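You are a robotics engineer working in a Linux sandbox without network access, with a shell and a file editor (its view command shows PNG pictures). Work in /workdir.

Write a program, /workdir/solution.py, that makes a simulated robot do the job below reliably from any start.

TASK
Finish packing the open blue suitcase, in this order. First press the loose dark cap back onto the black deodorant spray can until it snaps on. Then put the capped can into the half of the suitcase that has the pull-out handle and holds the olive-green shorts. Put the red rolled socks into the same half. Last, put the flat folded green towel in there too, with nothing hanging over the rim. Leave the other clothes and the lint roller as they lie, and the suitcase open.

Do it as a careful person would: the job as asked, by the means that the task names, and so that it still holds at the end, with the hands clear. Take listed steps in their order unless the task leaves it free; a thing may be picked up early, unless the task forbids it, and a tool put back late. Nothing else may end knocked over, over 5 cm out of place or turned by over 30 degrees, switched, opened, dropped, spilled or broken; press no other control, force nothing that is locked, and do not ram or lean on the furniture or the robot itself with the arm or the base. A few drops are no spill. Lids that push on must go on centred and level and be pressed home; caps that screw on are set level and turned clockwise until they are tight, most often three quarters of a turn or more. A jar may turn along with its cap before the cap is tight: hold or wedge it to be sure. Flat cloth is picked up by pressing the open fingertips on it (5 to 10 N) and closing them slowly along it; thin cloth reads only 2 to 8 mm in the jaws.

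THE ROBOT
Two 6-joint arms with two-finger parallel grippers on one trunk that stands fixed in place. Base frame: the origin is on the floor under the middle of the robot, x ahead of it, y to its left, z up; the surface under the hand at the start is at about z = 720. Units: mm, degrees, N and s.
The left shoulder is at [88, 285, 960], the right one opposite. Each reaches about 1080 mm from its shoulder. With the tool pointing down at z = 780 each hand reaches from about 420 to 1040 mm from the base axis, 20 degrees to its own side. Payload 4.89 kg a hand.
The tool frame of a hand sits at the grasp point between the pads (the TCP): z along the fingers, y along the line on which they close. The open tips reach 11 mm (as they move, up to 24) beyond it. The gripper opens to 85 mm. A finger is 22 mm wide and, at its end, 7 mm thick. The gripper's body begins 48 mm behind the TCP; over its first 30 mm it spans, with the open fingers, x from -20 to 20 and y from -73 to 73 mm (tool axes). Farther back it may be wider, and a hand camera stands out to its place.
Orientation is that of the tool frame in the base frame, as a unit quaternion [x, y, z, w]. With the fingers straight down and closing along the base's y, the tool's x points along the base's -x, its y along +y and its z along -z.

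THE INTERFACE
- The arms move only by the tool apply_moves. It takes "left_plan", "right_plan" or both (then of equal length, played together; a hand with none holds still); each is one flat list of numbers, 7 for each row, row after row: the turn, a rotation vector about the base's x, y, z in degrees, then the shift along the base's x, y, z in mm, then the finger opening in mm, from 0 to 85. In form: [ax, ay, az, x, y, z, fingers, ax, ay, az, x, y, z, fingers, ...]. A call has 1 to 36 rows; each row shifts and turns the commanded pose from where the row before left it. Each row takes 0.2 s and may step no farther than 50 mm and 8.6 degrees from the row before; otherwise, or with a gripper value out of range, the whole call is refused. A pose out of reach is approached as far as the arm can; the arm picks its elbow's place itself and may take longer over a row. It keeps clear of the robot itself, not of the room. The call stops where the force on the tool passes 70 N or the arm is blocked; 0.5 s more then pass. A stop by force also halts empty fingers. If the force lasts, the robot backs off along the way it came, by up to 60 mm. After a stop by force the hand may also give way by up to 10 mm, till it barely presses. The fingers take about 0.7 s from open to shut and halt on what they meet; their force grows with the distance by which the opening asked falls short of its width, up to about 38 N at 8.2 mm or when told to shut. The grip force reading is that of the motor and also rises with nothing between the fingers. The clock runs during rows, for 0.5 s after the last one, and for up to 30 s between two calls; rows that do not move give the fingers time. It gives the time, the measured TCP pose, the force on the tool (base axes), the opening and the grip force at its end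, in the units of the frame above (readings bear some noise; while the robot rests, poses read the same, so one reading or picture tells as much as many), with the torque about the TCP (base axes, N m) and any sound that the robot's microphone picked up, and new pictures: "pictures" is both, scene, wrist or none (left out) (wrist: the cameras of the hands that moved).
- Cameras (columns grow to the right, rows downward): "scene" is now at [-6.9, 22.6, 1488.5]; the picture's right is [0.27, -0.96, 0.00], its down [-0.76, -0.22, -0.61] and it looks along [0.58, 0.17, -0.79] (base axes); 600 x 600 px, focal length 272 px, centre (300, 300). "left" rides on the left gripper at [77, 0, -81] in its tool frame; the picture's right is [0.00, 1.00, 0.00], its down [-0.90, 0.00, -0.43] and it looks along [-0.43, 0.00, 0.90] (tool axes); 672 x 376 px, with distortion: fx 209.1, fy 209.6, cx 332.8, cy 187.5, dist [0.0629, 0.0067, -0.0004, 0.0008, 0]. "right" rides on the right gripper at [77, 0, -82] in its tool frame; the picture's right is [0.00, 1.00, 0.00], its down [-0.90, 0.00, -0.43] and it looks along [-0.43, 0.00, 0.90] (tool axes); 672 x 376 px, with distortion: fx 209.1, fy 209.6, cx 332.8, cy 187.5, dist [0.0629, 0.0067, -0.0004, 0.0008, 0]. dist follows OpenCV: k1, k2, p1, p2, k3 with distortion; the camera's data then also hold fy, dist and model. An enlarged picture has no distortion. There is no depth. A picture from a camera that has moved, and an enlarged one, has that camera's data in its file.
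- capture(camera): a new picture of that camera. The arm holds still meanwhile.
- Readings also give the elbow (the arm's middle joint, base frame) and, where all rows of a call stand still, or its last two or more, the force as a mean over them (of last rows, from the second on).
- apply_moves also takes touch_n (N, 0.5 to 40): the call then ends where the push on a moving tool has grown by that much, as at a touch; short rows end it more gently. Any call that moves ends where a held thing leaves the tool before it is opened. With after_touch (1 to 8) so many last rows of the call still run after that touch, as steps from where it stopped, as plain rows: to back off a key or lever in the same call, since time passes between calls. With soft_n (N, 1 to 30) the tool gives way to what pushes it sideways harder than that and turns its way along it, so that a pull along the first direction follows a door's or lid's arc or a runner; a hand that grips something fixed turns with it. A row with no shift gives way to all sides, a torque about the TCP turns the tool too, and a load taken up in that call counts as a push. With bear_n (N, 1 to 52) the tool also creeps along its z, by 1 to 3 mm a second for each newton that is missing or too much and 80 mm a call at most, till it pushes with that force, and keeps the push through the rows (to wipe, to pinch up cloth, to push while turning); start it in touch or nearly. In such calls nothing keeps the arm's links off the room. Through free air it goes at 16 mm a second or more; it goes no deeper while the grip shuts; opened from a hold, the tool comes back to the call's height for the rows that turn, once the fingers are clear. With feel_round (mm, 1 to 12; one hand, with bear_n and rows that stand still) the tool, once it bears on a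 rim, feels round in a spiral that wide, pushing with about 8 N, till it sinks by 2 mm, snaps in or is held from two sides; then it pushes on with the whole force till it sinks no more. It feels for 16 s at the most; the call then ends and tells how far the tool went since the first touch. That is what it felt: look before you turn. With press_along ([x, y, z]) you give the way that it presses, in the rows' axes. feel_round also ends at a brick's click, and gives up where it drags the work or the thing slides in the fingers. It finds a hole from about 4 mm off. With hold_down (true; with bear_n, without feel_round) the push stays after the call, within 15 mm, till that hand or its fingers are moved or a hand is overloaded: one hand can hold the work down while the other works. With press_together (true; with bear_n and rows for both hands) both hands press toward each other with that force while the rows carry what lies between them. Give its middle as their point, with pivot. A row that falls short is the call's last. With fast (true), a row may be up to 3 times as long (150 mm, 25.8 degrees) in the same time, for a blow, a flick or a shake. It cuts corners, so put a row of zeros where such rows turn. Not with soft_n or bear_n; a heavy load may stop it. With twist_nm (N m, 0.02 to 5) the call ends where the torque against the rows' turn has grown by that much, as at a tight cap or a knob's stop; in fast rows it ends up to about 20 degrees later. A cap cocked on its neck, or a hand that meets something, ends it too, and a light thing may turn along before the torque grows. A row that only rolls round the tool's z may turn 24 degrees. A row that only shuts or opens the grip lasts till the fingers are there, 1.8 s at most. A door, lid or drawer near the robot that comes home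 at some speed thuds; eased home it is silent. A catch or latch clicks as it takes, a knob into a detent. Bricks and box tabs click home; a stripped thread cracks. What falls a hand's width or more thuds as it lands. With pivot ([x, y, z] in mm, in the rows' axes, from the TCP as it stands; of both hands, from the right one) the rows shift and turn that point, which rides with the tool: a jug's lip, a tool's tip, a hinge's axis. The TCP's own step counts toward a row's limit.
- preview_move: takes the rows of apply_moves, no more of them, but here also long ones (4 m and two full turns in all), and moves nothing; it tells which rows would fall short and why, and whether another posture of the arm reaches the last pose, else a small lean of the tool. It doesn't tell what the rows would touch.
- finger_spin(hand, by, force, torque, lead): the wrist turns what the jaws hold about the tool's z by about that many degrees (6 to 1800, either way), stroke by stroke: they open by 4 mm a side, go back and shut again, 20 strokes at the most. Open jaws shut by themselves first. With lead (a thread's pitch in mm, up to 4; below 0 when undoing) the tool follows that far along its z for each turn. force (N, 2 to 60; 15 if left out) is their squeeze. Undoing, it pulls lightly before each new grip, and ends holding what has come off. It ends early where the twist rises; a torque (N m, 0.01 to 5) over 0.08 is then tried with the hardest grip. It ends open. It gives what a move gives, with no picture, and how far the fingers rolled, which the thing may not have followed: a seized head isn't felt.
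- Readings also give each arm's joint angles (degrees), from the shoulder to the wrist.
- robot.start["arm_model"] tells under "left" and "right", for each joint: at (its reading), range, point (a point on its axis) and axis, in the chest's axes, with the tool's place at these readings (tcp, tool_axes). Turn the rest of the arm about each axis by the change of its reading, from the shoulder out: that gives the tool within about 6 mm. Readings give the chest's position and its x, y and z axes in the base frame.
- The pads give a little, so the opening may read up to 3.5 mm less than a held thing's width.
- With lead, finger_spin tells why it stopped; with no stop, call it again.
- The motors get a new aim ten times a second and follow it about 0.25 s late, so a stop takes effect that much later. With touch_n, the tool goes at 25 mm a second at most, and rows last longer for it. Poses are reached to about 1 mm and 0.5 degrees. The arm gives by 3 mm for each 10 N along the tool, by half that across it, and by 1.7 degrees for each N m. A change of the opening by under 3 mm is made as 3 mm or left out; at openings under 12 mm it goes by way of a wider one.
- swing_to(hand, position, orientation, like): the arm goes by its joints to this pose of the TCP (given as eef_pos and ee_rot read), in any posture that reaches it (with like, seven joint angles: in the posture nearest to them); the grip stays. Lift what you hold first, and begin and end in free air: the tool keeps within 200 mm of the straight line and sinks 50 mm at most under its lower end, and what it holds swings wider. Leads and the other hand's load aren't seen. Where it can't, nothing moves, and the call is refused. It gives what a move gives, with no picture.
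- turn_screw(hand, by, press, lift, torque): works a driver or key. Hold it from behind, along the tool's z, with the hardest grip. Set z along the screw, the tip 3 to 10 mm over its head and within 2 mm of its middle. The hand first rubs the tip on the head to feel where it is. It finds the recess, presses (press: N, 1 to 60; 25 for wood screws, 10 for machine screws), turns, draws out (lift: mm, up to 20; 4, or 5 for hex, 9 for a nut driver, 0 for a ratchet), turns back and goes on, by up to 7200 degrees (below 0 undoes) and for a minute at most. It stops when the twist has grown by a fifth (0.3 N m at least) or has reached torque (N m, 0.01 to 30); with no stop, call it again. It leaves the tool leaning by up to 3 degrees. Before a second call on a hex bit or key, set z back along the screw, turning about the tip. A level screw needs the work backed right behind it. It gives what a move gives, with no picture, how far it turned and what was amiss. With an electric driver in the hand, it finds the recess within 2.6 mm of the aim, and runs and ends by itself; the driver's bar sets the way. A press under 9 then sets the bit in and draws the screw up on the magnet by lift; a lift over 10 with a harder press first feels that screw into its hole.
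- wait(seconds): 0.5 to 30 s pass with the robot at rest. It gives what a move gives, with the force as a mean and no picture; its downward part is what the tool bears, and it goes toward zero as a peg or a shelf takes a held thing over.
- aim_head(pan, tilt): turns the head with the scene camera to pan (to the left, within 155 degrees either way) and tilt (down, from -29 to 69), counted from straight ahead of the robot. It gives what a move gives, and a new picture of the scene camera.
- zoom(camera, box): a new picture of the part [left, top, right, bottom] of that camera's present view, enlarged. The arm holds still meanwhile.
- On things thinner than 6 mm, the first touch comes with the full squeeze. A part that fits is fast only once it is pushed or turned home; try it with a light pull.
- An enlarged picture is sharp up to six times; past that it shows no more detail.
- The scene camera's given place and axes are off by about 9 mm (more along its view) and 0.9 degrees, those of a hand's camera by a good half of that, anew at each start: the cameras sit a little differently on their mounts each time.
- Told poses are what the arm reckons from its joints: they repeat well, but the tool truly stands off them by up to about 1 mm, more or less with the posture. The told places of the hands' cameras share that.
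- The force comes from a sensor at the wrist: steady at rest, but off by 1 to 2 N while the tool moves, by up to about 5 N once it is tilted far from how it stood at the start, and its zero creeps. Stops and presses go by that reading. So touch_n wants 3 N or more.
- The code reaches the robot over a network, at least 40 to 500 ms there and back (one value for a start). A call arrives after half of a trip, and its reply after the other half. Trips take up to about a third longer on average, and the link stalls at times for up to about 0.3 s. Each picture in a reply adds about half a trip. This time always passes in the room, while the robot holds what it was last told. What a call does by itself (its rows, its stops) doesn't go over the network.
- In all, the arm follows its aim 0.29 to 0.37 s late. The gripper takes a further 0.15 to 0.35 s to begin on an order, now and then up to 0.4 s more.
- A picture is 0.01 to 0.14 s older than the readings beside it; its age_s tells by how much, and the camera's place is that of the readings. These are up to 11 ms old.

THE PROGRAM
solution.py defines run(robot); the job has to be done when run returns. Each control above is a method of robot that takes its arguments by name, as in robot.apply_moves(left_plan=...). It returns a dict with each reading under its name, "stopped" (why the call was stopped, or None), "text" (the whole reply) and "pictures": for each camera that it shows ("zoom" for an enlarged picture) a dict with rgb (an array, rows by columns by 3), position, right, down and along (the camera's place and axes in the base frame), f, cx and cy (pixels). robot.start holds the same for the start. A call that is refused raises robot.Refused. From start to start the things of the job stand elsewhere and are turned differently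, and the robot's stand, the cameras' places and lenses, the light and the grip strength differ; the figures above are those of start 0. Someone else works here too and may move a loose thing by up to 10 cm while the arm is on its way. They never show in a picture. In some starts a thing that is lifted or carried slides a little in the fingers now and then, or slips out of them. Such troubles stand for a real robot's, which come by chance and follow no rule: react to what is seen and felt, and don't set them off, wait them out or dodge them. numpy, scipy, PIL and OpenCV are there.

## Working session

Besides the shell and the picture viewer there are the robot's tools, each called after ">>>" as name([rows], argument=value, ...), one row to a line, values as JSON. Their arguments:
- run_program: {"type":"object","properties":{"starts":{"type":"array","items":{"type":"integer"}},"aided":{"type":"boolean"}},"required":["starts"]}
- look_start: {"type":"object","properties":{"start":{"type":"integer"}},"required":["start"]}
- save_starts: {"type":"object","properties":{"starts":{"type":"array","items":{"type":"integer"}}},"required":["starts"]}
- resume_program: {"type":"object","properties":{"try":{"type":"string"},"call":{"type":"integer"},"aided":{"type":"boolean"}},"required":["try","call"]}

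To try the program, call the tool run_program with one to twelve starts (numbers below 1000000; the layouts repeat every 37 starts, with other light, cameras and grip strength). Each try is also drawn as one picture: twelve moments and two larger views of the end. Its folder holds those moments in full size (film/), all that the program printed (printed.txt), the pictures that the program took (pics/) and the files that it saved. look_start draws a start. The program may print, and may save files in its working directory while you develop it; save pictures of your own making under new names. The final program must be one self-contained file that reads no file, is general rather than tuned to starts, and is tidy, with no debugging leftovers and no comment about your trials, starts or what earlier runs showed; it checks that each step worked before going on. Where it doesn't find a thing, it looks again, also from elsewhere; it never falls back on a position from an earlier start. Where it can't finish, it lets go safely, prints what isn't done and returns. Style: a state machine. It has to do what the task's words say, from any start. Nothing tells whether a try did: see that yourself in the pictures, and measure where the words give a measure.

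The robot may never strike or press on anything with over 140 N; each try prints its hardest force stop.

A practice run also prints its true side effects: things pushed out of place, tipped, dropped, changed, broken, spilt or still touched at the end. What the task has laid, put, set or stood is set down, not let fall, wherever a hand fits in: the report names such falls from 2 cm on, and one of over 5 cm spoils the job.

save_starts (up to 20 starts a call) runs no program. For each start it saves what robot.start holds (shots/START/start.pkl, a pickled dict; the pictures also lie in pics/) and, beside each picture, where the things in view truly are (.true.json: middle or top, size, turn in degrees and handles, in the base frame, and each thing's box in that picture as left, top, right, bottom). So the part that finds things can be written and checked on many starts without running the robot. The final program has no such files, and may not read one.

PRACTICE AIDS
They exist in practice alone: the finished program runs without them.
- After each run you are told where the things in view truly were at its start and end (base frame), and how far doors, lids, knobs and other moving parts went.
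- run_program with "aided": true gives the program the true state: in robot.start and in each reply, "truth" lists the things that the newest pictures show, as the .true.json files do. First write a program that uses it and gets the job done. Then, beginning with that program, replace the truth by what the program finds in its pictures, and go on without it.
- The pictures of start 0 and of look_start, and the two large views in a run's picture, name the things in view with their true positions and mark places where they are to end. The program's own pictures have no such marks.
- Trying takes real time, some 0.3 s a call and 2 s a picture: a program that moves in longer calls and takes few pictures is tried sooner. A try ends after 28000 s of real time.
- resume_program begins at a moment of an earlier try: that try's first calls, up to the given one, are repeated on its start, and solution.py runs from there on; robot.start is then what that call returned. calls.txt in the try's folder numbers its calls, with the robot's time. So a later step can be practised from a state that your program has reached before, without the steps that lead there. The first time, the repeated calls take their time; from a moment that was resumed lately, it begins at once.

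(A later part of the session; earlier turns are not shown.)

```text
truly, at the start (base frame, mm): deodorant can middle [327.0, 141.0, 797.0], turned 82.0 degrees; suitcase middle [562.0, -134.0, 780.0], turned -90.0 degrees; clean rolled socks middle [750.0, 120.0, 748.0]; folded towel middle [402.0, 650.0, 725.0], its own corners [[507.0, 802.0, 723.0], [499.0, 799.0, 729.0], [500.0, 501.0, 728.0], [503.0, 503.0, 723.0]], 53% lying open; baggage label middle [578.0, 68.0, 816.0], its own corners [[547.0, 67.0, 794.0], [618.0, 69.0, 798.0], [587.0, 68.0, 829.0], [564.0, 67.0, 835.0]], 24% lying open; dirt-bike t-shirt middle [589.0, 327.0, 726.0], its own corners (two of the hem, then the upper outer ends) [[279.0, 272.0, 731.0], [278.0, 269.0, 727.0], [778.0, 295.0, 725.0], [758.0, 422.0, 732.0]], the middle of its top edge [858.0, 374.0, 722.0], 51% lying open; olive shorts middle [381.0, -106.0, 770.0], its own corners (two of the hem, then the upper outer ends) [[308.0, 11.0, 792.0], [308.0, -207.0, 756.0], [466.0, -184.0, 747.0], [423.0, 26.0, 747.0]], the middle of its top edge [424.0, -105.0, 747.0], 27% lying open; suitcase pull handle middle [457.0, -148.0, 734.0], slid to 0.0 (shut 0.0, open 400.0); grey lint roller roll middle [582.0, 213.0, 748.0], turned to -0.7 degrees (shut 0.0, open 360.0); lint roller middle [505.0, 208.0, 745.0], turned -86.0 degrees
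truly, at the end (base frame, mm): deodorant can middle [737.0, -165.0, 770.0], turned 0.0 degrees; suitcase middle [562.0, -134.0, 780.0], turned -90.0 degrees; clean rolled socks middle [743.0, -22.0, 774.0]; folded towel middle [589.0, -126.0, 756.0], its own corners [[685.0, -21.0, 749.0], [692.0, 14.0, 749.0], [697.0, -234.0, 753.0], [688.0, -246.0, 749.0]], 48% lying open; lock-side suitcase hook middle [405.0, -760.0, 815.0], turned to 90.0 degrees (shut 0.0, open 90.0); suitcase lid middle [562.0, -553.0, 750.0], turned to 180.0 degrees (shut 0.0, open 180.0)
truly, parts that move: suitcase pull handle slides from 0 (shut) to 400 (open) mm: 0 at the start, 0 to 0 on the way, 0 at the end; grey lint roller roll turns from 0 (shut) to 360 (open) degrees: -0.7 at the start, -0.7 to -0.7 on the way, -0.7 at the end; suitcase lid turns from 0 (shut) to 180 (open) degrees: 180 at the start, 180 to 180 on the way, 180 at the end; pull handle release button slides from 0 (shut) to 4 (open) mm: -0 at the start, -0 to -0 on the way, -0 at the end; first lock dial turns from 0 (shut) to 324 (open) degrees: 144 at the start, 144 to 144 on the way, 144 at the end; second lock dial turns from 0 (shut) to 324 (open) degrees: 72 at the start, 72 to 72 on the way, 72 at the end; third lock dial turns from 0 (shut) to 324 (open) degrees: 252 at the start, 252 to 252 on the way, 252 at the end; back left castor turns from 0 (shut) to 360 (open) degrees: 2.2 at the start, 2.2 to 2.3 on the way, 2.3 at the end

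start 1090: the program ran to its end; ended at 272 s after 121 calls; force stops 0; side effects: none; picture: runs/051_start1090/film.png
truly, at the start (base frame, mm): deodorant can middle [336.0, 170.0, 797.0], turned -168.0 degrees; suitcase middle [611.0, -84.0, 780.0], turned -90.0 degrees; clean rolled socks middle [800.0, 170.0, 748.0]; folded towel middle [452.0, 700.0, 725.0], its own corners [[557.0, 851.0, 723.0], [549.0, 849.0, 729.0], [550.0, 551.0, 728.0], [553.0, 553.0, 723.0]], 53% lying open; olive shorts middle [431.0, -56.0, 770.0], its own corners (two of the hem, then the upper outer ends) [[358.0, 61.0, 792.0], [358.0, -157.0, 756.0], [516.0, -134.0, 747.0], [473.0, 76.0, 747.0]], the middle of its top edge [474.0, -55.0, 747.0], 27% lying open; suitcase pull handle middle [507.0, -98.0, 734.0], slid to 0.0 (shut 0.0, open 400.0); baggage label middle [628.0, 117.0, 816.0], its own corners [[597.0, 116.0, 794.0], [668.0, 119.0, 798.0], [637.0, 117.0, 829.0], [614.0, 117.0, 835.0]], 24% lying open; third lock dial middle [457.0, 102.0, 782.0], turned to 252.0 degrees (shut 0.0, open 324.0); second lock dial middle [443.0, 102.0, 782.0], turned to 72.0 degrees (shut 0.0, open 324.0); first lock dial middle [428.0, 102.0, 782.0], turned to 144.0 degrees (shut 0.0, open 324.0); pull handle release button middle [325.0, -98.0, 734.0], slid to -0.0 (shut 0.0, open 4.0); dirt-bike t-shirt middle [639.0, 377.0, 726.0], its own corners (two of the hem, then the upper outer ends) [[329.0, 322.0, 731.0], [328.0, 319.0, 727.0], [828.0, 345.0, 725.0], [808.0, 471.0, 732.0]], the middle of its top edge [908.0, 423.0, 722.0], 51% lying open; lid middle [450.0, 160.0, 741.0], turned -90.0 degrees
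truly, at the end (base frame, mm): deodorant can middle [785.0, -112.0, 770.0], turned 0.0 degrees; suitcase middle [611.0, -84.0, 780.0], turned -90.0 degrees; clean rolled socks middle [790.0, 33.0, 774.0]; folded towel middle [631.0, -116.0, 759.0], its own corners [[694.0, -176.0, 749.0], [721.0, 62.0, 749.0], [671.0, -164.0, 756.0], [593.0, -217.0, 749.0]], 45% lying open; lock-side suitcase hook middle [455.0, -710.0, 815.0], turned to 90.0 degrees (shut 0.0, open 90.0); suitcase lid middle [612.0, -503.0, 750.0], turned to 180.0 degrees (shut 0.0, open 180.0)
truly, parts that move: suitcase pull handle slides from 0 (shut) to 400 (open) mm: 0 at the start, 0 to 0 on the way, 0 at the end; third lock dial turns from 0 (shut) to 324 (open) degrees: 252 at the start, 252 to 252 on the way, 252 at the end; second lock dial turns from 0 (shut) to 324 (open) degrees: 72 at the start, 72 to 72 on the way, 72 at the end; first lock dial turns from 0 (shut) to 324 (open) degrees: 144 at the start, 144 to 144 on the way, 144 at the end; pull handle release button slides from 0 (shut) to 4 (open) mm: -0 at the start, -0 to -0 on the way, -0 at the end; suitcase lid turns from 0 (shut) to 180 (open) degrees: 180 at the start, 180 to 180 on the way, 180 at the end; grey lint roller roll turns from 0 (shut) to 360 (open) degrees: -0.7 at the start, -0.7 to -0.7 on the way, -0.7 at the end; back left castor turns from 0 (shut) to 360 (open) degrees: 2.2 at the start, 2.2 to 2.3 on the way, 2.3 at the end
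TAKE_TOWEL: the fingers did not pinch enough of the towel

start 1091: the program ran to its end; ended at 276 s after 110 calls; force stops 0; side effects: none; picture: runs/051_start1091/film.png
truly, at the start (base frame, mm): deodorant can middle [240.0, 181.0, 797.0], turned 174.0 degrees; suitcase middle [512.0, -84.0, 780.0], turned -90.0 degrees; clean rolled socks middle [700.0, 170.0, 748.0]; folded towel middle [352.0, 700.0, 725.0], its own corners [[457.0, 852.0, 723.0], [449.0, 849.0, 729.0], [450.0, 551.0, 728.0], [453.0, 553.0, 723.0]], 53% lying open; baggage label middle [528.0, 118.0, 816.0], its own corners [[497.0, 117.0, 794.0], [568.0, 119.0, 798.0], [537.0, 118.0, 829.0], [514.0, 117.0, 835.0]], 24% lying open; olive shorts middle [331.0, -56.0, 770.0], its own corners (two of the hem, then the upper outer ends) [[258.0, 61.0, 792.0], [258.0, -157.0, 756.0], [416.0, -134.0, 747.0], [373.0, 76.0, 747.0]], the middle of its top edge [374.0, -55.0, 747.0], 27% lying open; suitcase pull handle middle [407.0, -98.0, 734.0], slid to 0.0 (shut 0.0, open 400.0); third lock dial middle [357.0, 102.0, 782.0], turned to 252.0 degrees (shut 0.0, open 324.0); dirt-bike t-shirt middle [539.0, 377.0, 726.0], its own corners (two of the hem, then the upper outer ends) [[229.0, 322.0, 731.0], [228.0, 319.0, 727.0], [728.0, 345.0, 725.0], [708.0, 472.0, 732.0]], the middle of its top edge [808.0, 424.0, 722.0], 51% lying open; grey lint roller roll middle [532.0, 263.0, 748.0], turned to -0.7 degrees (shut 0.0, open 360.0); lint roller middle [455.0, 258.0, 745.0], turned -86.0 degrees
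truly, at the end (base frame, mm): deodorant can middle [684.0, -115.0, 770.0], turned 0.0 degrees; suitcase middle [512.0, -84.0, 780.0], turned -90.0 degrees; clean rolled socks middle [691.0, 32.0, 774.0]; folded towel middle [541.0, -81.0, 755.0], its own corners [[633.0, 44.0, 749.0], [635.0, 78.0, 749.0], [650.0, -216.0, 749.0], [615.0, -205.0, 749.0]], 51% lying open; lock-side suitcase hook middle [355.0, -710.0, 815.0], turned to 90.0 degrees (shut 0.0, open 90.0); suitcase lid middle [512.0, -503.0, 750.0], turned to 180.0 degrees (shut 0.0, open 180.0); wheel-side suitcase hook middle [710.0, -710.0, 815.0], turned to 90.0 degrees (shut 0.0, open 90.0)
truly, parts that move: suitcase pull handle slides from 0 (shut) to 400 (open) mm: 0 at the start, 0 to 0 on the way, 0 at the end; third lock dial turns from 0 (shut) to 324 (open) degrees: 252 at the start, 252 to 252 on the way, 252 at the end; grey lint roller roll turns from 0 (shut) to 360 (open) degrees: -0.7 at the start, -0.7 to -0.7 on the way, -0.7 at the end; suitcase lid turns from 0 (shut) to 180 (open) degrees: 180 at the start, 180 to 180 on the way, 180 at the end; pull handle release button slides from 0 (shut) to 4 (open) mm: -0 at the start, -0 to -0 on the way, -0 at the end; first lock dial turns from 0 (shut) to 324 (open) degrees: 144 at the start, 144 to 144 on the way, 144 at the end; second lock dial turns from 0 (shut) to 324 (open) degrees: 72 at the start, 72 to 72 on the way, 72 at the end; back left castor turns from 0 (shut) to 360 (open) degrees: 2.2 at the start, 2.2 to 2.3 on the way, 2.3 at the end

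start 1092: the program ran to its end; ended at 233 s after 107 calls; force stops 0; side effects: none; picture: runs/051_start1092/film.png
truly, at the start (base frame, mm): deodorant can middle [286.0, 184.0, 797.0], turned -72.0 degrees; suitcase middle [561.0, -84.0, 780.0], turned -90.0 degrees; clean rolled socks middle [750.0, 170.0, 748.0]; folded towel middle [402.0, 700.0, 725.0], its own corners [[507.0, 851.0, 723.0], [499.0, 849.0, 729.0], [500.0, 551.0, 728.0], [503.0, 553.0, 723.0]], 53% lying open; baggage label middle [578.0, 117.0, 816.0], its own corners [[547.0, 116.0, 794.0], [618.0, 119.0, 798.0], [587.0, 117.0, 829.0], [564.0, 117.0, 835.0]], 24% lying open; olive shorts middle [381.0, -56.0, 770.0], its own corners (two of the hem, then the upper outer ends) [[308.0, 61.0, 792.0], [308.0, -157.0, 756.0], [466.0, -134.0, 747.0], [423.0, 76.0, 747.0]], the middle of its top edge [424.0, -55.0, 747.0], 27% lying open; suitcase pull handle middle [457.0, -98.0, 734.0], slid to 0.0 (shut 0.0, open 400.0); dirt-bike t-shirt middle [589.0, 377.0, 726.0], its own corners (two of the hem, then the upper outer ends) [[279.0, 322.0, 731.0], [278.0, 319.0, 727.0], [778.0, 345.0, 725.0], [758.0, 472.0, 732.0]], the middle of its top edge [858.0, 423.0, 722.0], 51% lying open; grey lint roller roll middle [582.0, 263.0, 748.0], turned to -0.7 degrees (shut 0.0, open 360.0); lint roller middle [506.0, 258.0, 745.0], turned -86.0 degrees; lid middle [400.0, 160.0, 741.0], turned -90.0 degrees
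truly, at the end (base frame, mm): deodorant can middle [737.0, -114.0, 770.0], turned -180.0 degrees; suitcase middle [561.0, -84.0, 780.0], turned -90.0 degrees; clean rolled socks middle [738.0, 29.0, 774.0]; folded towel middle [595.0, -81.0, 755.0], its own corners [[678.0, 56.0, 749.0], [687.0, 68.0, 754.0], [663.0, -167.0, 754.0], [679.0, -168.0, 749.0]], 46% lying open; lock-side suitcase hook middle [405.0, -710.0, 815.0], turned to 90.0 degrees (shut 0.0, open 90.0); suitcase lid middle [562.0, -503.0, 750.0], turned to 180.0 degrees (shut 0.0, open 180.0); wheel-side suitcase hook middle [760.0, -710.0, 815.0], turned to 90.0 degrees (shut 0.0, open 90.0)
truly, parts that move: suitcase pull handle slides from 0 (shut) to 400 (open) mm: 0 at the start, 0 to 0 on the way, 0 at the end; grey lint roller roll turns from 0 (shut) to 360 (open) degrees: -0.7 at the start, -0.7 to -0.7 on the way, -0.7 at the end; suitcase lid turns from 0 (shut) to 180 (open) degrees: 180 at the start, 180 to 180 on the way, 180 at the end; pull handle release button slides from 0 (shut) to 4 (open) mm: -0 at the start, -0 to -0 on the way, -0 at the end; first lock dial turns from 0 (shut) to 324 (open) degrees: 144 at the start, 144 to 144 on the way, 144 at the end; second lock dial turns from 0 (shut) to 324 (open) degrees: 72 at the start, 72 to 72 on the way, 72 at the end; third lock dial turns from 0 (shut) to 324 (open) degrees: 252 at the start, 252 to 252 on the way, 252 at the end; back left castor turns from 0 (shut) to 360 (open) degrees: 2.2 at the start, 2.2 to 2.3 on the way, 2.3 at the end

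start 1093: the program ran to its end; ended at 273 s after 107 calls; force stops 0; side effects: none; picture: runs/051_start1093/film.png
truly, at the start (base frame, mm): deodorant can middle [321.0, 135.0, 797.0], turned -88.0 degrees; suitcase middle [561.0, -134.0, 780.0], turned -90.0 degrees; clean rolled socks middle [750.0, 120.0, 748.0]; folded towel middle [402.0, 650.0, 725.0], its own corners [[507.0, 801.0, 723.0], [499.0, 799.0, 729.0], [500.0, 501.0, 728.0], [503.0, 503.0, 723.0]], 53% lying open; lint roller middle [505.0, 208.0, 745.0], turned -86.0 degrees; grey lint roller roll middle [582.0, 213.0, 748.0], turned to -0.7 degrees (shut 0.0, open 360.0); dirt-bike t-shirt middle [589.0, 327.0, 726.0], its own corners (two of the hem, then the upper outer ends) [[279.0, 272.0, 731.0], [278.0, 269.0, 727.0], [778.0, 295.0, 725.0], [758.0, 422.0, 732.0]], the middle of its top edge [858.0, 373.0, 722.0], 51% lying open; baggage label middle [578.0, 67.0, 816.0], its own corners [[547.0, 66.0, 794.0], [618.0, 69.0, 798.0], [587.0, 67.0, 829.0], [564.0, 67.0, 835.0]], 24% lying open; olive shorts middle [381.0, -106.0, 770.0], its own corners (two of the hem, then the upper outer ends) [[308.0, 11.0, 792.0], [308.0, -207.0, 756.0], [466.0, -184.0, 747.0], [423.0, 26.0, 747.0]], the middle of its top edge [424.0, -105.0, 747.0], 27% lying open; suitcase pull handle middle [457.0, -148.0, 734.0], slid to 0.0 (shut 0.0, open 400.0); third lock dial middle [407.0, 52.0, 782.0], turned to 252.0 degrees (shut 0.0, open 324.0); lid middle [400.0, 110.0, 741.0], turned -90.0 degrees; second lock dial middle [393.0, 52.0, 782.0], turned to 72.0 degrees (shut 0.0, open 324.0); first lock dial middle [378.0, 52.0, 782.0], turned to 144.0 degrees (shut 0.0, open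 324.0); pull handle release button middle [275.0, -148.0, 734.0], slid to -0.0 (shut 0.0, open 4.0)
truly, at the end (base frame, mm): deodorant can middle [732.0, -161.0, 770.0], turned -180.0 degrees; suitcase middle [561.0, -134.0, 780.0], turned -90.0 degrees; clean rolled socks middle [739.0, -14.0, 774.0]; folded towel middle [588.0, -133.0, 755.0], its own corners [[700.0, -21.0, 749.0], [683.0, 13.0, 749.0], [671.0, -272.0, 749.0], [648.0, -173.0, 749.0]], 47% lying open; lock-side suitcase hook middle [405.0, -760.0, 815.0], turned to 90.0 degrees (shut 0.0, open 90.0); suitcase lid middle [562.0, -553.0, 750.0], turned to 180.0 degrees (shut 0.0, open 180.0)
truly, parts that move: grey lint roller roll turns from 0 (shut) to 360 (open) degrees: -0.7 at the start, -0.7 to -0.7 on the way, -0.7 at the end; suitcase pull handle slides from 0 (shut) to 400 (open) mm: 0 at the start, 0 to 0 on the way, 0 at the end; third lock dial turns from 0 (shut) to 324 (open) degrees: 252 at the start, 252 to 252 on the way, 252 at the end; second lock dial turns from 0 (shut) to 324 (open) degrees: 72 at the start, 72 to 72 on the way, 72 at the end; first lock dial turns from 0 (shut) to 324 (open) degrees: 144 at the start, 144 to 144 on the way, 144 at the end; pull handle release button slides from 0 (shut) to 4 (open) mm: -0 at the start, -0 to -0 on the way, -0 at the end; suitcase lid turns from 0 (shut) to 180 (open) degrees: 180 at the start, 180 to 180 on the way, 180 at the end; back right wheel turns from 0 (shut) to 360 (open) degrees: 0 at the start, 0 to 0 on the way, 0 at the end

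start 1094: the program ran to its end; ended at 322 s after 121 calls; force stops 0; side effects: none; picture: runs/051_start1094/film.png
truly, at the start (base frame, mm): deodorant can middle [273.0, 69.0, 797.0], turned 175.0 degrees; suitcase middle [561.0, -184.0, 780.0], turned -90.0 degrees; clean rolled socks middle [750.0, 70.0, 748.0]; folded towel middle [402.0, 600.0, 725.0], its own corners [[507.0, 751.0, 723.0], [499.0, 749.0, 729.0], [500.0, 451.0, 728.0], [503.0, 453.0, 723.0]], 53% lying open; baggage label middle [578.0, 17.0, 816.0], its own corners [[547.0, 16.0, 794.0], [618.0, 19.0, 798.0], [587.0, 17.0, 829.0], [564.0, 17.0, 835.0]], 24% lying open; olive shorts middle [381.0, -156.0, 770.0], its own corners (two of the hem, then the upper outer ends) [[308.0, -39.0, 792.0], [308.0, -257.0, 756.0], [466.0, -234.0, 747.0], [423.0, -24.0, 747.0]], the middle of its top edge [424.0, -155.0, 747.0], 27% lying open; lint roller middle [505.0, 158.0, 745.0], turned -86.0 degrees; grey lint roller roll middle [582.0, 163.0, 748.0], turned to -0.7 degrees (shut 0.0, open 360.0); suitcase pull handle middle [457.0, -198.0, 734.0], slid to 0.0 (shut 0.0, open 400.0); dirt-bike t-shirt middle [589.0, 277.0, 726.0], its own corners (two of the hem, then the upper outer ends) [[279.0, 222.0, 731.0], [278.0, 219.0, 727.0], [778.0, 245.0, 725.0], [758.0, 372.0, 732.0]], the middle of its top edge [858.0, 323.0, 722.0], 51% lying open; first lock dial middle [378.0, 2.0, 782.0], turned to 144.0 degrees (shut 0.0, open 324.0); lid middle [400.0, 60.0, 741.0], turned -90.0 degrees
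truly, at the end (base frame, mm): deodorant can middle [738.0, -219.0, 770.0], turned 0.0 degrees; suitcase middle [561.0, -184.0, 780.0], turned -90.0 degrees; clean rolled socks middle [742.0, -71.0, 774.0]; folded towel middle [580.0, -229.0, 761.0], its own corners [[615.0, -227.0, 749.0], [617.0, -131.0, 749.0], [680.0, -311.0, 749.0], [515.0, -303.0, 749.0]], 42% lying open; lock-side suitcase hook middle [405.0, -810.0, 815.0], turned to 90.0 degrees (shut 0.0, open 90.0); suitcase lid middle [562.0, -603.0, 750.0], turned to 180.0 degrees (shut 0.0, open 180.0)
truly, parts that move: grey lint roller roll turns from 0 (shut) to 360 (open) degrees: -0.7 at the start, -0.7 to -0.7 on the way, -0.7 at the end; suitcase pull handle slides from 0 (shut) to 400 (open) mm: 0 at the start, 0 to 0 on the way, 0 at the end; first lock dial turns from 0 (shut) to 324 (open) degrees: 144 at the start, 144 to 144 on the way, 144 at the end; suitcase lid turns from 0 (shut) to 180 (open) degrees: 180 at the start, 180 to 180 on the way, 180 at the end; pull handle release button slides from 0 (shut) to 4 (open) mm: -0 at the start, -0 to -0 on the way, -0 at the end; second lock dial turns from 0 (shut) to 324 (open) degrees: 72 at the start, 72 to 72 on the way, 72 at the end; third lock dial turns from 0 (shut) to 324 (open) degrees: 252 at the start, 252 to 252 on the way, 252 at the end; back left wheel turns from 0 (shut) to 360 (open) degrees: -0 at the start, -0 to -0 on the way, -0 at the end
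PACK_CAN: the can slipped out of the fingers
```

```bash
cd /workdir && cat dev/ends.py dev/caps.py && python3 dev/ends.py '051*' && cp tmp/m.png tmp/ends051.png && python3 dev/caps.py '051*' && cp tmp/m.png tmp/caps051.png; ls runs/051_start1083; cmp solution.py tmp/solution_051.py
```

```text
"""python3 dev/ends.py PATTERN... -> tmp/m.png : each run's last overview picture"""
import sys,glob,cv2,numpy as np,os
ims=[]
for p in sys.argv[1:]:
    for r in sorted(glob.glob('/workdir/runs/'+p)):
        f=sorted(glob.glob(r+'/pics/*_zoom.png'),key=lambda f:int(os.path.basename(f).split('_')[0]))[-1]
        im=cv2.imread(f); h,w=im.shape[:2]; im=(255*(im/255.)**0.75).astype(np.uint8)
        im=cv2.resize(im,(400,int(400*h/w)),interpolation=cv2.INTER_AREA); im=np.pad(im,((0,max(0,225-len(im))),(0,0),(0,0)))[:225].copy()
        cv2.putText(im,r.split('/')[-1],(2,14),0,0.5,(0,255,255)); ims.append(im)
ims+=[np.zeros_like(ims[0])]*(-len(ims)%4)
cv2.imwrite('/workdir/tmp/m.png',np.vstack([np.hstack(ims[i:i+4]) for i in range(0,len(ims),4)]))
"""python3 dev/caps.py PATTERN -> tmp/m.png : each run's last close look at the packed can"""
import sys,re
exec(open('/workdir/dev/env.py').read())
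ims=[]
for r in sorted(glob.glob('/workdir/runs/'+sys.argv[1])):
    f=sorted(glob.glob(r+'/pics/*_zoom.png'),key=lambda f:int(os.path.basename(f).split('_')[0]))[-1]
    pic=Picture(loadpic(f)); _,half=fit_suitcase(pic,Half(at_height(aim(pic,840),0),0.),120,3)
    u,v=pic.pixels(half.point(175,20,770)).astype(int); r_=int(190*pic.scale(half.point(175,20,770)))
    im=(255*(pic.rgb[:,:,::-1]/255)**0.6).astype(np.uint8); im=np.pad(im,((r_,r_),(r_,r_),(0,0)))[v:v+2*r_,u+r_//2:u+r_//2+r_]
    im=cv2.resize(im,(200,400),interpolation=cv2.INTER_CUBIC); cv2.putText(im,r[-4:],(2,14),0,0.5,(0,255,255)); ims.append(im)
mont(ims,'/workdir/tmp/m.png',6,200)
calls.txt
film
film.png
pics
printed.txt
solution.py
```

View /workdir/tmp/ends051.png

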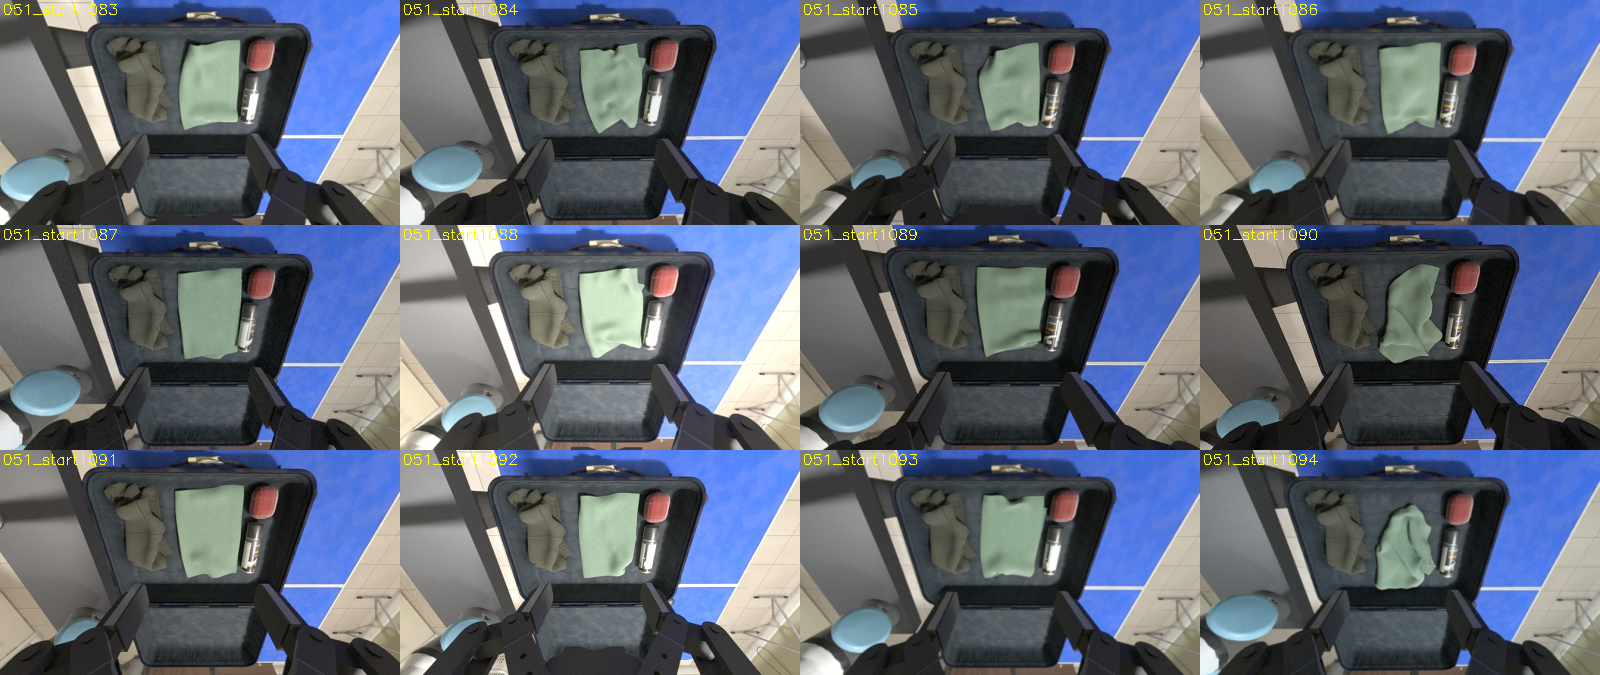

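View /workdir/tmp/caps051.png

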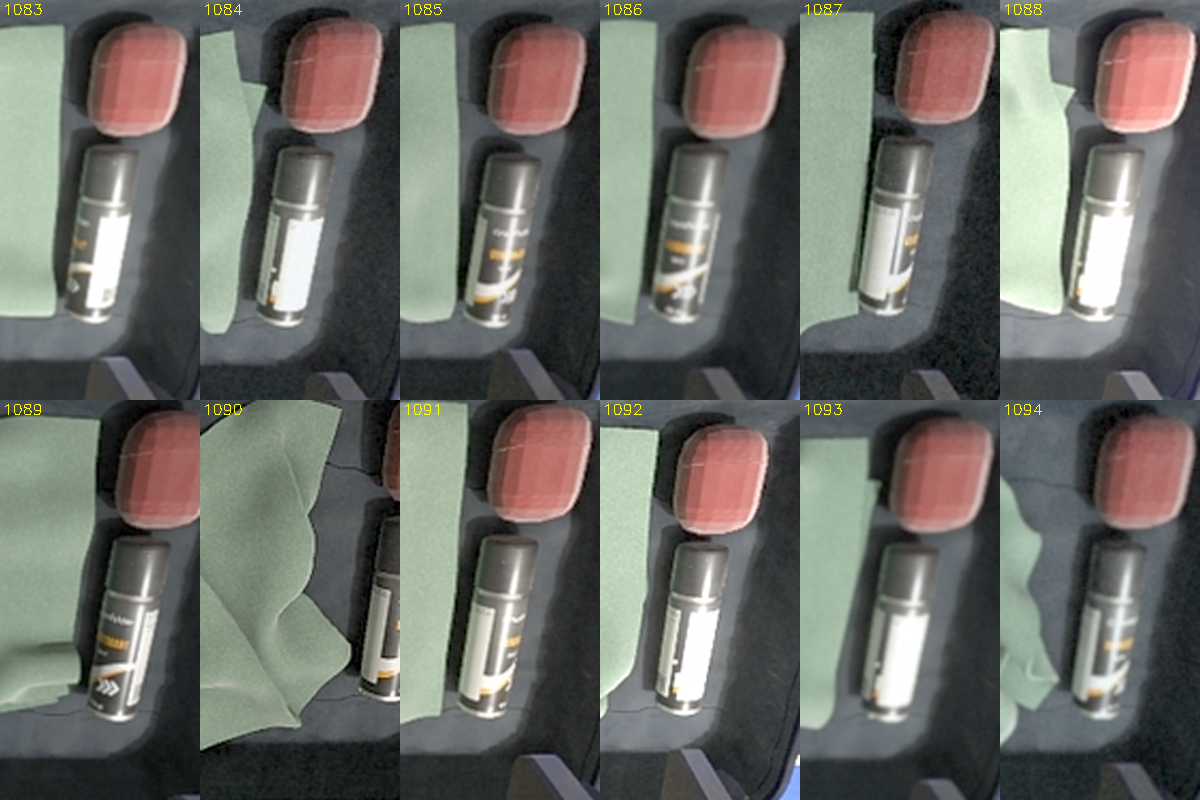

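```bash
cd /workdir && cat runs/051_start1094/printed.txt; tail -28 runs/051_start1094/calls.txt | cut -c1-220; ls runs/051_start1094/pics | grep png | tail -12; ls runs/051_start1094/film; echo; tail -34 runs/051_start1090/calls.txt | cut -c1-220;  ls runs/051_start1090/pics | grep png | tail -12
```

```text
PACK_CAN: the can slipped out of the fingers
94 241.8 s apply_moves
95 247.2 s apply_moves
96 249.0 s apply_moves
97 251.8 s apply_moves
98 253.4 s apply_moves
99 253.9 s zoom
100 258.9 s apply_moves
101 259.4 s zoom
102 261.4 s apply_moves
103 262.0 s zoom
104 264.2 s apply_moves
105 264.7 s zoom
106 267.2 s apply_moves
107 271.7 s apply_moves
108 272.4 s zoom
109 276.6 s apply_moves
110 280.0 s apply_moves
111 283.6 s apply_moves
112 285.5 s wait
113 290.3 s apply_moves
114 297.0 s apply_moves
115 304.0 s apply_moves
116 308.2 s apply_moves
117 310.0 s apply_moves
118 312.0 s apply_moves
119 315.6 s apply_moves
120 316.1 s zoom
121 321.4 s apply_moves
089_zoom.png
104_zoom.png
107_zoom.png
109_zoom.png
111_zoom.png
114_zoom.png
128_zoom.png
130_zoom.png
133_zoom.png
135_zoom.png
138_zoom.png
153_zoom.png
00_0s.png
01_22s.png
02_39s.png
03_61s.png
04_78s.png
05_98s.png
06_130s.png
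07_152s.png
08_188s.png
09_231s.png
10_277s.png
11_322s.png

88 187.0 s zoom
89 188.5 s aim_head
90 188.7 s zoom
91 189.0 s zoom
92 190.3 s apply_moves
93 190.4 s zoom
94 192.2 s apply_moves
95 196.2 s apply_moves
96 196.3 s zoom
97 199.9 s apply_moves
98 203.0 s apply_moves
99 210.6 s apply_moves
100 212.0 s wait
101 215.2 s apply_moves
102 216.5 s apply_moves
103 219.1 s apply_moves
104 220.8 s apply_moves
105 220.9 s zoom
106 223.1 s apply_moves
107 227.1 s apply_moves
108 227.2 s zoom
109 230.6 s apply_moves
110 233.8 s apply_moves
111 238.2 s apply_moves
112 239.6 s wait
113 244.0 s apply_moves
114 250.5 s apply_moves
115 257.1 s apply_moves
116 260.8 s apply_moves
117 263.0 s apply_moves
118 264.6 s apply_moves
119 267.8 s apply_moves
120 267.9 s zoom
121 272.1 s apply_moves
094_zoom.png
096_zoom.png
111_zoom.png
113_zoom.png
114_scene.png
115_zoom.png
116_zoom.png
118_zoom.png
121_zoom.png
132_zoom.png
136_zoom.png
150_zoom.png
```

View /workdir/runs/051_start1094/film.png

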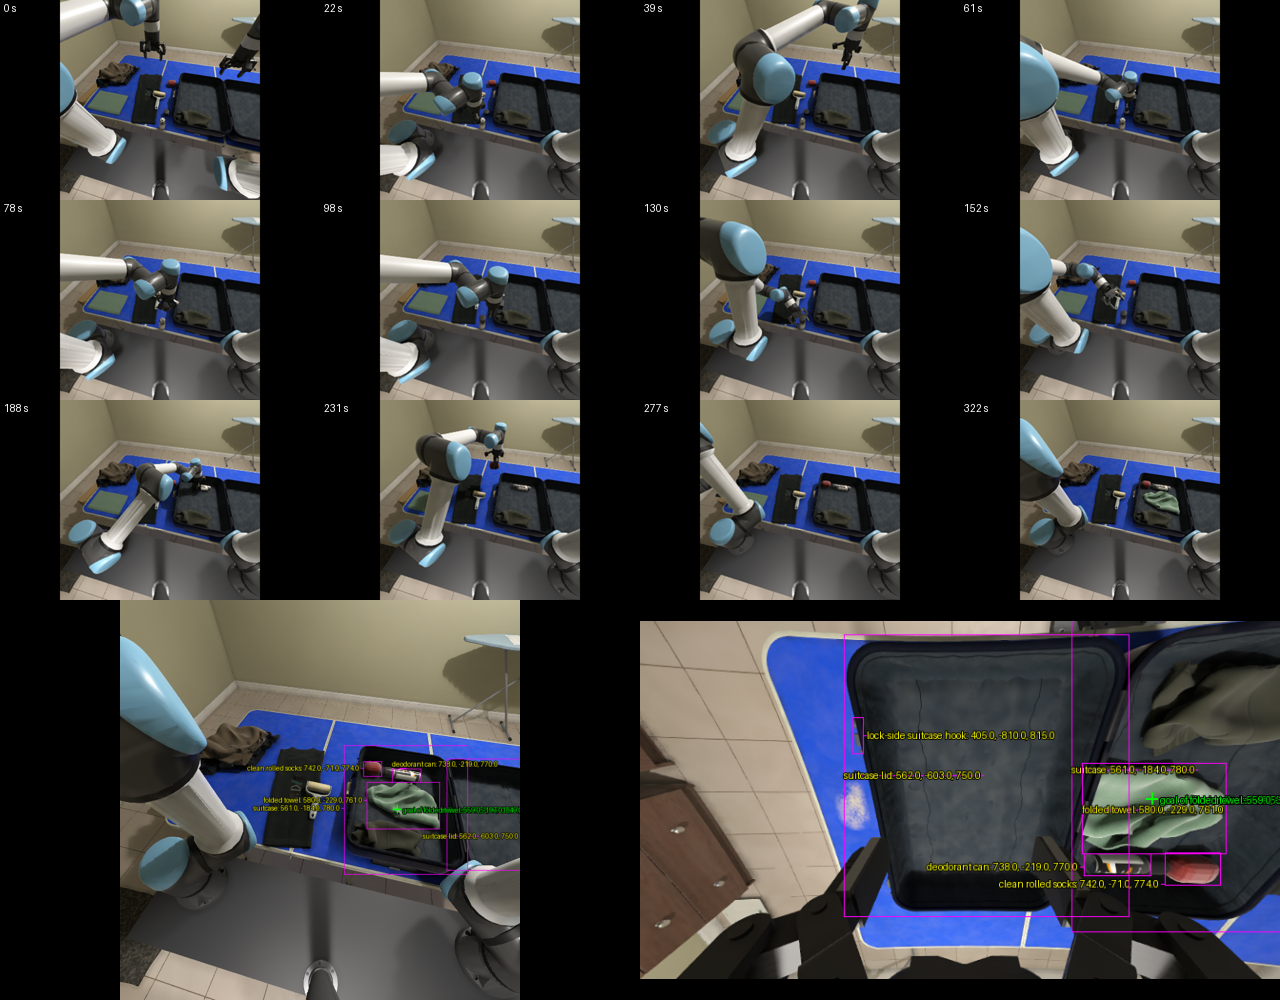

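```bash
cd /workdir && python3 dev/mont.py 3 530 runs/051_start1094/pics/130_zoom.png runs/051_start1094/pics/133_zoom.png runs/051_start1094/pics/135_zoom.png runs/051_start1094/pics/138_zoom.png runs/051_start1090/pics/121_zoom.png runs/051_start1090/pics/136_zoom.png; cat src/e_eyes.py
```

```text
# ---------------------------------------------------------------- the cameras

class Camera:
    """A camera that takes enlarged pictures of places, corrected for how it truly sits and for its colour cast."""

    def __init__(self, link, name):
        self.link, self.name = link, name
        self.plain = Picture(link.readings["pictures"][name])
        self.error, self.cast = np.zeros(6), np.zeros(2)

    def _zoom(self, place, reach):
        size = np.array(self.plain.rgb.shape[1::-1])
        half = max(self.plain.scale(place) * reach, size[1] / 12.0)
        middle = np.clip(self.plain.pixels(place), 10.0, size - 10.0)
        box = np.concatenate([np.maximum(middle - half, 0), np.minimum(middle + half, size)])
        reply = self.link.call("zoom", camera=self.name, box=[int(round(v)) for v in box])
        return Picture(reply["pictures"]["zoom"], self.error, self.cast)

    def balance(self, picture, half):
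        """Learns the colour cast from the suitcase's grey lining in a picture."""
        places = np.concatenate([grid(part.point(0.0, 0.0, LINING_Z), 120.0, 6.0) for part in (half, half.other())])
        places = places[picture.shows(places)]
        if len(places):
            self.cast = picture.cast = picture.cast + np.median(picture.tints(places), axis=1) - LINING_TINTS


class HeadCamera(Camera):
    def picture(self, place, reach):
        """A picture of all within reach of a place; the head turns to it if need be."""
        way = place - self.plain.position
        if not self.plain.shows(grid(place, reach, reach)).all() and unit(way) @ self.plain.frame[2] < 0.97:
            tilt = math.degrees(math.atan2(-way[2], math.hypot(way[0], way[1])))
            reply = self.link.call("aim_head", pan=azimuth(way), tilt=min(tilt, 68.0))
            self.plain = Picture(reply["pictures"]["scene"])
        return self._zoom(place, reach)

    def learn(self, seen, true):
        """Shifts the camera's pose so that what was seen at one place would be seen at its true one."""
        self.error[:3] += self.plain.frame @ at_height(true - seen, 0.0)


class HandCamera(Camera):
    def __init__(self, link, arm):
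        super().__init__(link, arm.name)
        self.arm = arm
        self.mount = (self.plain.position - arm.place) @ arm.axes, self.plain.frame @ arm.axes

    def picture(self, place, reach):
        self.plain.position = self.arm.place + self.arm.axes @ self.mount[0]
        self.plain.frame = self.mount[1] @ self.arm.axes.T
        return self._zoom(place, reach)

    def pose_over(self, place, height, side, back=0.0, aside=0.0):
        """The tool's pose that puts the camera so high over a place, and so far back and aside from it."""
        axes = tool_axes(side)
        return place + height * UP + axes @ (np.array([back, aside, 0.0]) - self.mount[0]), axes

    def calibrate(self, half, can):
        """Finds how the camera truly sits from five looks at the bare can's top; gives the can's place."""
        def poses(side):
            top = at_height(can, TABLE_Z + COLLAR_HEIGHT)
            return [self.pose_over(top, height, side + turn, back, aside) for height, turn, back, aside in (
                (230, -90, 0, 0), (165, 0, 120, 0), (165, 0, 40, 100), (165, 0, 40, -100), (160, 90, 0, 0))]

        side = max(range(0, 360, 15), key=lambda side: min(self.link.use(self.arm).ease(*pose) for pose in poses(side)))
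        pictures, tops = [], []
        for index in range(5):
            self.arm.travel(*poses(side)[index], height=TABLE_Z + 205.0)
            pictures.append(self.picture(at_height(can, TABLE_Z + COLLAR_HEIGHT), 55.0 if index else 90.0))
            tops.append(best(pictures[-1], matches(pictures[-1], half, CAN_TOP, can, 30.0 if index else 70.0), 0.3))
            if not tops[-1]:
                raise Failed("the can's top was not seen where the can had stood")
            can = tops[0].centre

        def misfit(guess, pixels):
            top, misses = at_height(guess[6:], TABLE_Z + COLLAR_HEIGHT), []
            for picture, pixel in zip(pictures, pixels):
                picture.correct(guess[:6])
                misses.append((picture.pixels(top) - pixel) / picture.scale(top))
            return np.concatenate([*misses, 0.4 * guess[:6] / (4.0, 4.0, 6.0, 0.5, 0.5, 0.5)])

        for _ in range(2):
            pixels = [picture.pixels(at_height(top.centre, TABLE_Z + COLLAR_HEIGHT))
                      for picture, top in zip(pictures, tops)]
            solution = optimize.least_squares(misfit, np.concatenate([np.zeros(6), can[:2]]), args=(pixels,))
            can = at_height(solution.x[6:], can[2])
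            tops = [polish(picture, Thing(can, UP, CAN_TOP), 4.0) for picture in pictures]
        if max(apart(top.centre, can) for top in tops) > 2.0 or np.median(list(map(fit, pictures, tops))) < 0.5:
            raise Failed("the looks at the can's top do not agree")
        self.error = solution.x[:6]
        return can


def best(picture, things, least):
    """The thing whose outline fits best, if it fits at least so well."""
    winner = max(things, key=lambda thing: fit(picture, thing), default=None)
    return winner if winner and fit(picture, winner) >= least else None


class Eyes:
    """Finds the suitcase and the loose things, and remembers where they were last seen."""

    TABLE_VIEWS = [np.array([520.0, y, TABLE_Z + 50.0]) for y in (50.0, 550.0, -450.0)]
    SWEEP = [np.array([x, y, TABLE_Z + 30.0]) for x in (330.0, 590.0, 850.0) for y in np.arange(-680.0, 800.0, 240.0)]

    def __init__(self, link):
        self.link = link
        self.head = HeadCamera(link, "scene")
        self.hands = {arm: HandCamera(link, arm) for arm in link.arms}
        self.half = None
        self.seen = {}
        self.clutter = []               # round the thing that was spotted last

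    # What one picture shows.

    def _solid(self, picture, place, reach, standing, lying, possible=lambda thing: True):
        """The best match of a shape that stands or, unless that is a sure one, lies; each is (shapes, sure fit)."""
        found = []
        for (shapes, _), lies in ((standing, False), (lying, True)):
            found += [thing for shape in shapes for thing in matches(picture, self.half, shape, place, reach, lies)
                      if possible(thing) and not shows_colour(picture, thing)]
            thing = best(picture, found, 0.5)
            if thing:
                thing.doubt = max((standing if thing.upright else lying)[1] - fit(picture, thing), 0.0)
                if not thing.doubt:
                    break
        return thing

    def _can(self, picture, place, reach):
        shapes = BARE_CAN, CAPPED_CAN
        return self._solid(picture, place, reach, (shapes, 0.62), (shapes[self.link.snapped:], 0.55))

    def _cap(self, picture, place, reach):
        def possible(cap):
            """The can's top and the suitcase's wheels look much like the cap."""
            sight = cap.centre + np.linspace(0.0, 0.6, 40)[:, None, None] * (picture.position - cap.centre)
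            return (np.linalg.norm(sight - self.seen["can"].spine(), axis=-1).min() > RADIUS + 12.0
                    and min(apart(cap.centre, wheel) for wheel in self.half.wheels()) > 55.0)

        return self._solid(picture, place, reach, ([CAP], 0.68), ([CAP], 0.6), possible)

    def _socks(self, picture, place, reach):
        places = patch(picture, "red", at_height(place, self.half.floor(place) + SOCKS_RADIUS), reach + 50.0)
        if not 0.3 < area(places) / (2.0 * SOCKS_RADIUS * SOCKS_LENGTH) < 2.0:
            return None
        long_way = np.linalg.eigh(np.cov(places[:, :2].T))[1][:, 1]
        return Thing(places.mean(axis=0), heading(azimuth(long_way)), SOCKS)

    def _towel(self, picture, place, reach):
        places = patch(picture, "green", at_height(place, TABLE_Z + TOWEL_THICKNESS), reach + 200.0)
        if area(places) < 0.15 * np.prod(TOWEL_SIZE):
            return None
        centre, size, angle = cv2.minAreaRect(places[:, :2].astype(np.float32))
        centre = at_height(centre, places[0, 2])
        flat = (np.abs(np.sort(size) - np.sort(TOWEL_SIZE)).max() < 30.0 and area(places) > 0.85 * np.prod(size)
                and self.half.beside(places).min() > 0.0)
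        return Cloth(centre, heading(angle + 90.0 * (size[1] > size[0])), places=places, flat=flat)

    def spot(self, name, camera, place, reach):
        """Takes a picture and gives the thing that it shows within reach of a place, or None."""
        picture = camera.picture(place, reach + {"towel": 150.0, "can": 50.0}.get(name, 25.0))
        thing = getattr(self, f"_{name}")(picture, place, reach)
        lies = thing and name in ("can", "cap") and not thing.upright
        self.clutter = clutter(picture, self.half, thing) if lies else []
        return thing

    # Looking round.

    def over(self, place, height=330.0, sides=range(0, 360, 15), back=30.0):
        """Brings a hand's camera over a place, the left one where it reaches; gives that camera."""
        options = []
        for arm, camera in self.hands.items():
            for side in sides:
                for extra in (0.0, 120.0, 260.0):
                    pose = camera.pose_over(at_height(place, TABLE_Z), height, side, back + extra)
                    turn = abs(arm.roll(*pose) - arm.roll(arm.place, arm.axes))
                    merit = 5.0 * min(arm.ease(*pose), 15.0) + 40.0 * arm.side - 0.4 * extra - 0.05 * turn
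                    inland = self.half.local(pose[0])[0] if arm.holding else 0.0
                    options.append((merit + 0.2 * inland, camera, pose))
        _, camera, pose = max(options, key=lambda option: option[0])
        arm = self.link.use(camera.arm)
        arm.opening = arm.opening if arm.holding else OPEN
        arm.travel(*pose)
        return camera

    def _above(self, name, place):
        """Brings a hand's camera to where it sees the whole of a thing that is at a place."""
        return self.over(place, 430.0, back=80.0) if name == "towel" else self.over(place)

    def _looks(self, name):
        """Cameras, places and reaches to try in turn for a thing, nearest to where it was last seen first."""
        last = self.seen.get(name) or (self.seen["can"] if name == "cap" else None)
        near = last.centre if last else self.half.point(0.0, -self.half.hinge * 300.0)
        if last:
            yield self._above(name, near), near, 140.0
        views = [(self.head, place, 380.0) for place in self.TABLE_VIEWS]
        views += [(camera, at_height(arm.rest[0], TABLE_Z), 220.0) for arm, camera in self.hands.items()]
        for view in sorted(views, key=lambda view: apart(view[1], near)):
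            self.link.park()
            yield view
        for place in sorted(self.SWEEP, key=lambda place: apart(place, near)):
            yield self.over(place, 370.0, back=90.0), place, 180.0

    def _remember(self, name, thing):
        """Notes where a thing is; pictures do not tell the cap's two ends apart, so they keep their sense."""
        if name == "cap" and name in self.seen and thing.axis @ self.seen[name].axis < -0.7:
            thing.axis = -thing.axis
        self.seen[name] = thing
        return thing

    def lose(self, name, place):
        """Notes that a thing has come down somewhere under a place."""
        self.seen[name] = replace(self.seen[name], centre=at_height(place, self.half.floor(place) + RADIUS))

    def find(self, name):
        """Searches for a thing till a hand's camera has seen it from above, beyond doubt or as it was seen before.

        Where no look leaves it beyond doubt, the best of the doubtful matches gets one more look.
        """
        known, doubtful = self.seen.get(name), []
        for camera, place, reach in self._looks(name):
            thing = self.spot(name, camera, place, reach)
            for _ in range(3):
                if thing is None:
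                    break
                if camera is not self.head and apart(thing.centre, place) < 35.0:
                    if not thing.doubt or thing.same(known):
                        return self._remember(name, thing)
                    doubtful.append(thing)
                    if len(doubtful) > 1 and thing.same(doubtful[-2]):
                        break
                known, place = known if thing.doubt else thing, thing.centre
                camera = self._above(name, place)
                thing = self.spot(name, camera, place, 70.0)
        if doubtful:
            known = min(doubtful, key=lambda thing: thing.doubt)
            thing = self.spot(name, self._above(name, known.centre), known.centre, 70.0)
            if known.same(thing):
                return self._remember(name, thing)
        raise Failed(f"the {name} was not found")

    def check(self, name, reach=60.0):
        """Looks at a thing again from where the working hand is; gives how far it is from where it was seen."""
        old, camera = self.seen[name], self.hands[self.link.arm]
        if name in ("can", "cap"):
            picture = camera.picture(old.centre, reach + 0.3 * old.shape.length)
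            if old.upright:
                new = best(picture, matches(picture, self.half, old.shape, old.centre, reach), 0.35)
            else:
                new = best(picture, [polish(picture, old, 9.0)], 0.35)
        else:
            new = self.spot(name, camera, old.centre, reach)
        if new is None:
            raise Failed(f"the {name} is no longer where it was seen")
        return apart(old.centre, self._remember(name, new).centre)

    def find_suitcase(self):
        """Finds the half that holds the shorts, roughly: with the head's camera, or else with a hand's."""
        self.link.park()
        for by_head, place in product((True, False), self.TABLE_VIEWS):
            camera = self.head if by_head else self.over(place, 480.0, [90.0], 150.0)
            picture = camera.picture(place, 600.0)
            for turn in (12.0, 90.0):
                score, half = fit_suitcase(picture, Half(at_height(place, 0.0), 0.0), 360.0, turn)
                if score > 0.4:
                    camera.balance(picture, half)
                    for part in (half, half.other()):
                        if area(self._shorts(picture, part)) > 8000.0:
                            self.half = part
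                            return
        raise Failed("the suitcase with the shorts was not found")

    @staticmethod
    def _shorts(picture, half):
        places = patch(picture, "olive", half.point(0.0, 0.0, SHORTS_Z), HALF_SIZE[1] / 2.0 + 50.0)
        return places[half.outside(places) < -WALL]

    def overview(self):
        """Looks into the half from above and measures its rim anew; gives the picture."""
        half, free = self.half, -self.half.hinge
        camera = self.over(half.point(0.0, 0.0), 480.0, [half.yaw + 90.0 * free], 150.0)
        picture = camera.picture(half.point(0.0, 20.0 * free), 420.0)
        score, half = fit_suitcase(picture, half, 40.0, 3.0)
        if score < 0.35:
            raise Failed("the suitcase's rim was not seen where it had been")
        self.half = half
        return picture

    def survey(self):
        """Finds the suitcase and the can, and learns how the cameras sit."""
        self.find_suitcase()
        rough = self.half
        can = self.find("can")
        if can.upright and can.shape is BARE_CAN:
            can.centre = self.hands[self.link.arm].calibrate(self.half, can.centre)
        picture = self.overview()
        self.hands[self.link.arm].balance(picture, self.half)
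        shorts = self._shorts(picture, self.half)
        if not len(shorts):
            raise Failed("the shorts were not seen in the suitcase")
        self.half.shorts = tuple(np.percentile(self.half.local(shorts), (2.0, 98.0), axis=0))
        self.head.learn(rough.centre, self.half.centre)

    def free_places(self, near):
        """Places on the bare table with room round them, the nearest first."""
        self.link.park()
        places = grid(at_height(self.TABLE_VIEWS[0] + (50.0, 200.0, 0.0), TABLE_Z), 400.0, 4.0)
        picture = self.head.picture(places.mean(axis=(0, 1)), 450.0)
        bare = ndimage.binary_closing(coloured(picture, "blue", places), iterations=3)
        room = 4.0 * ndimage.distance_transform_edt(bare & (self.half.beside(places) > 10.0))
        return sorted(places[::4, ::4][room[::4, ::4] > 52.0], key=lambda place: apart(place, near))[:25]
```

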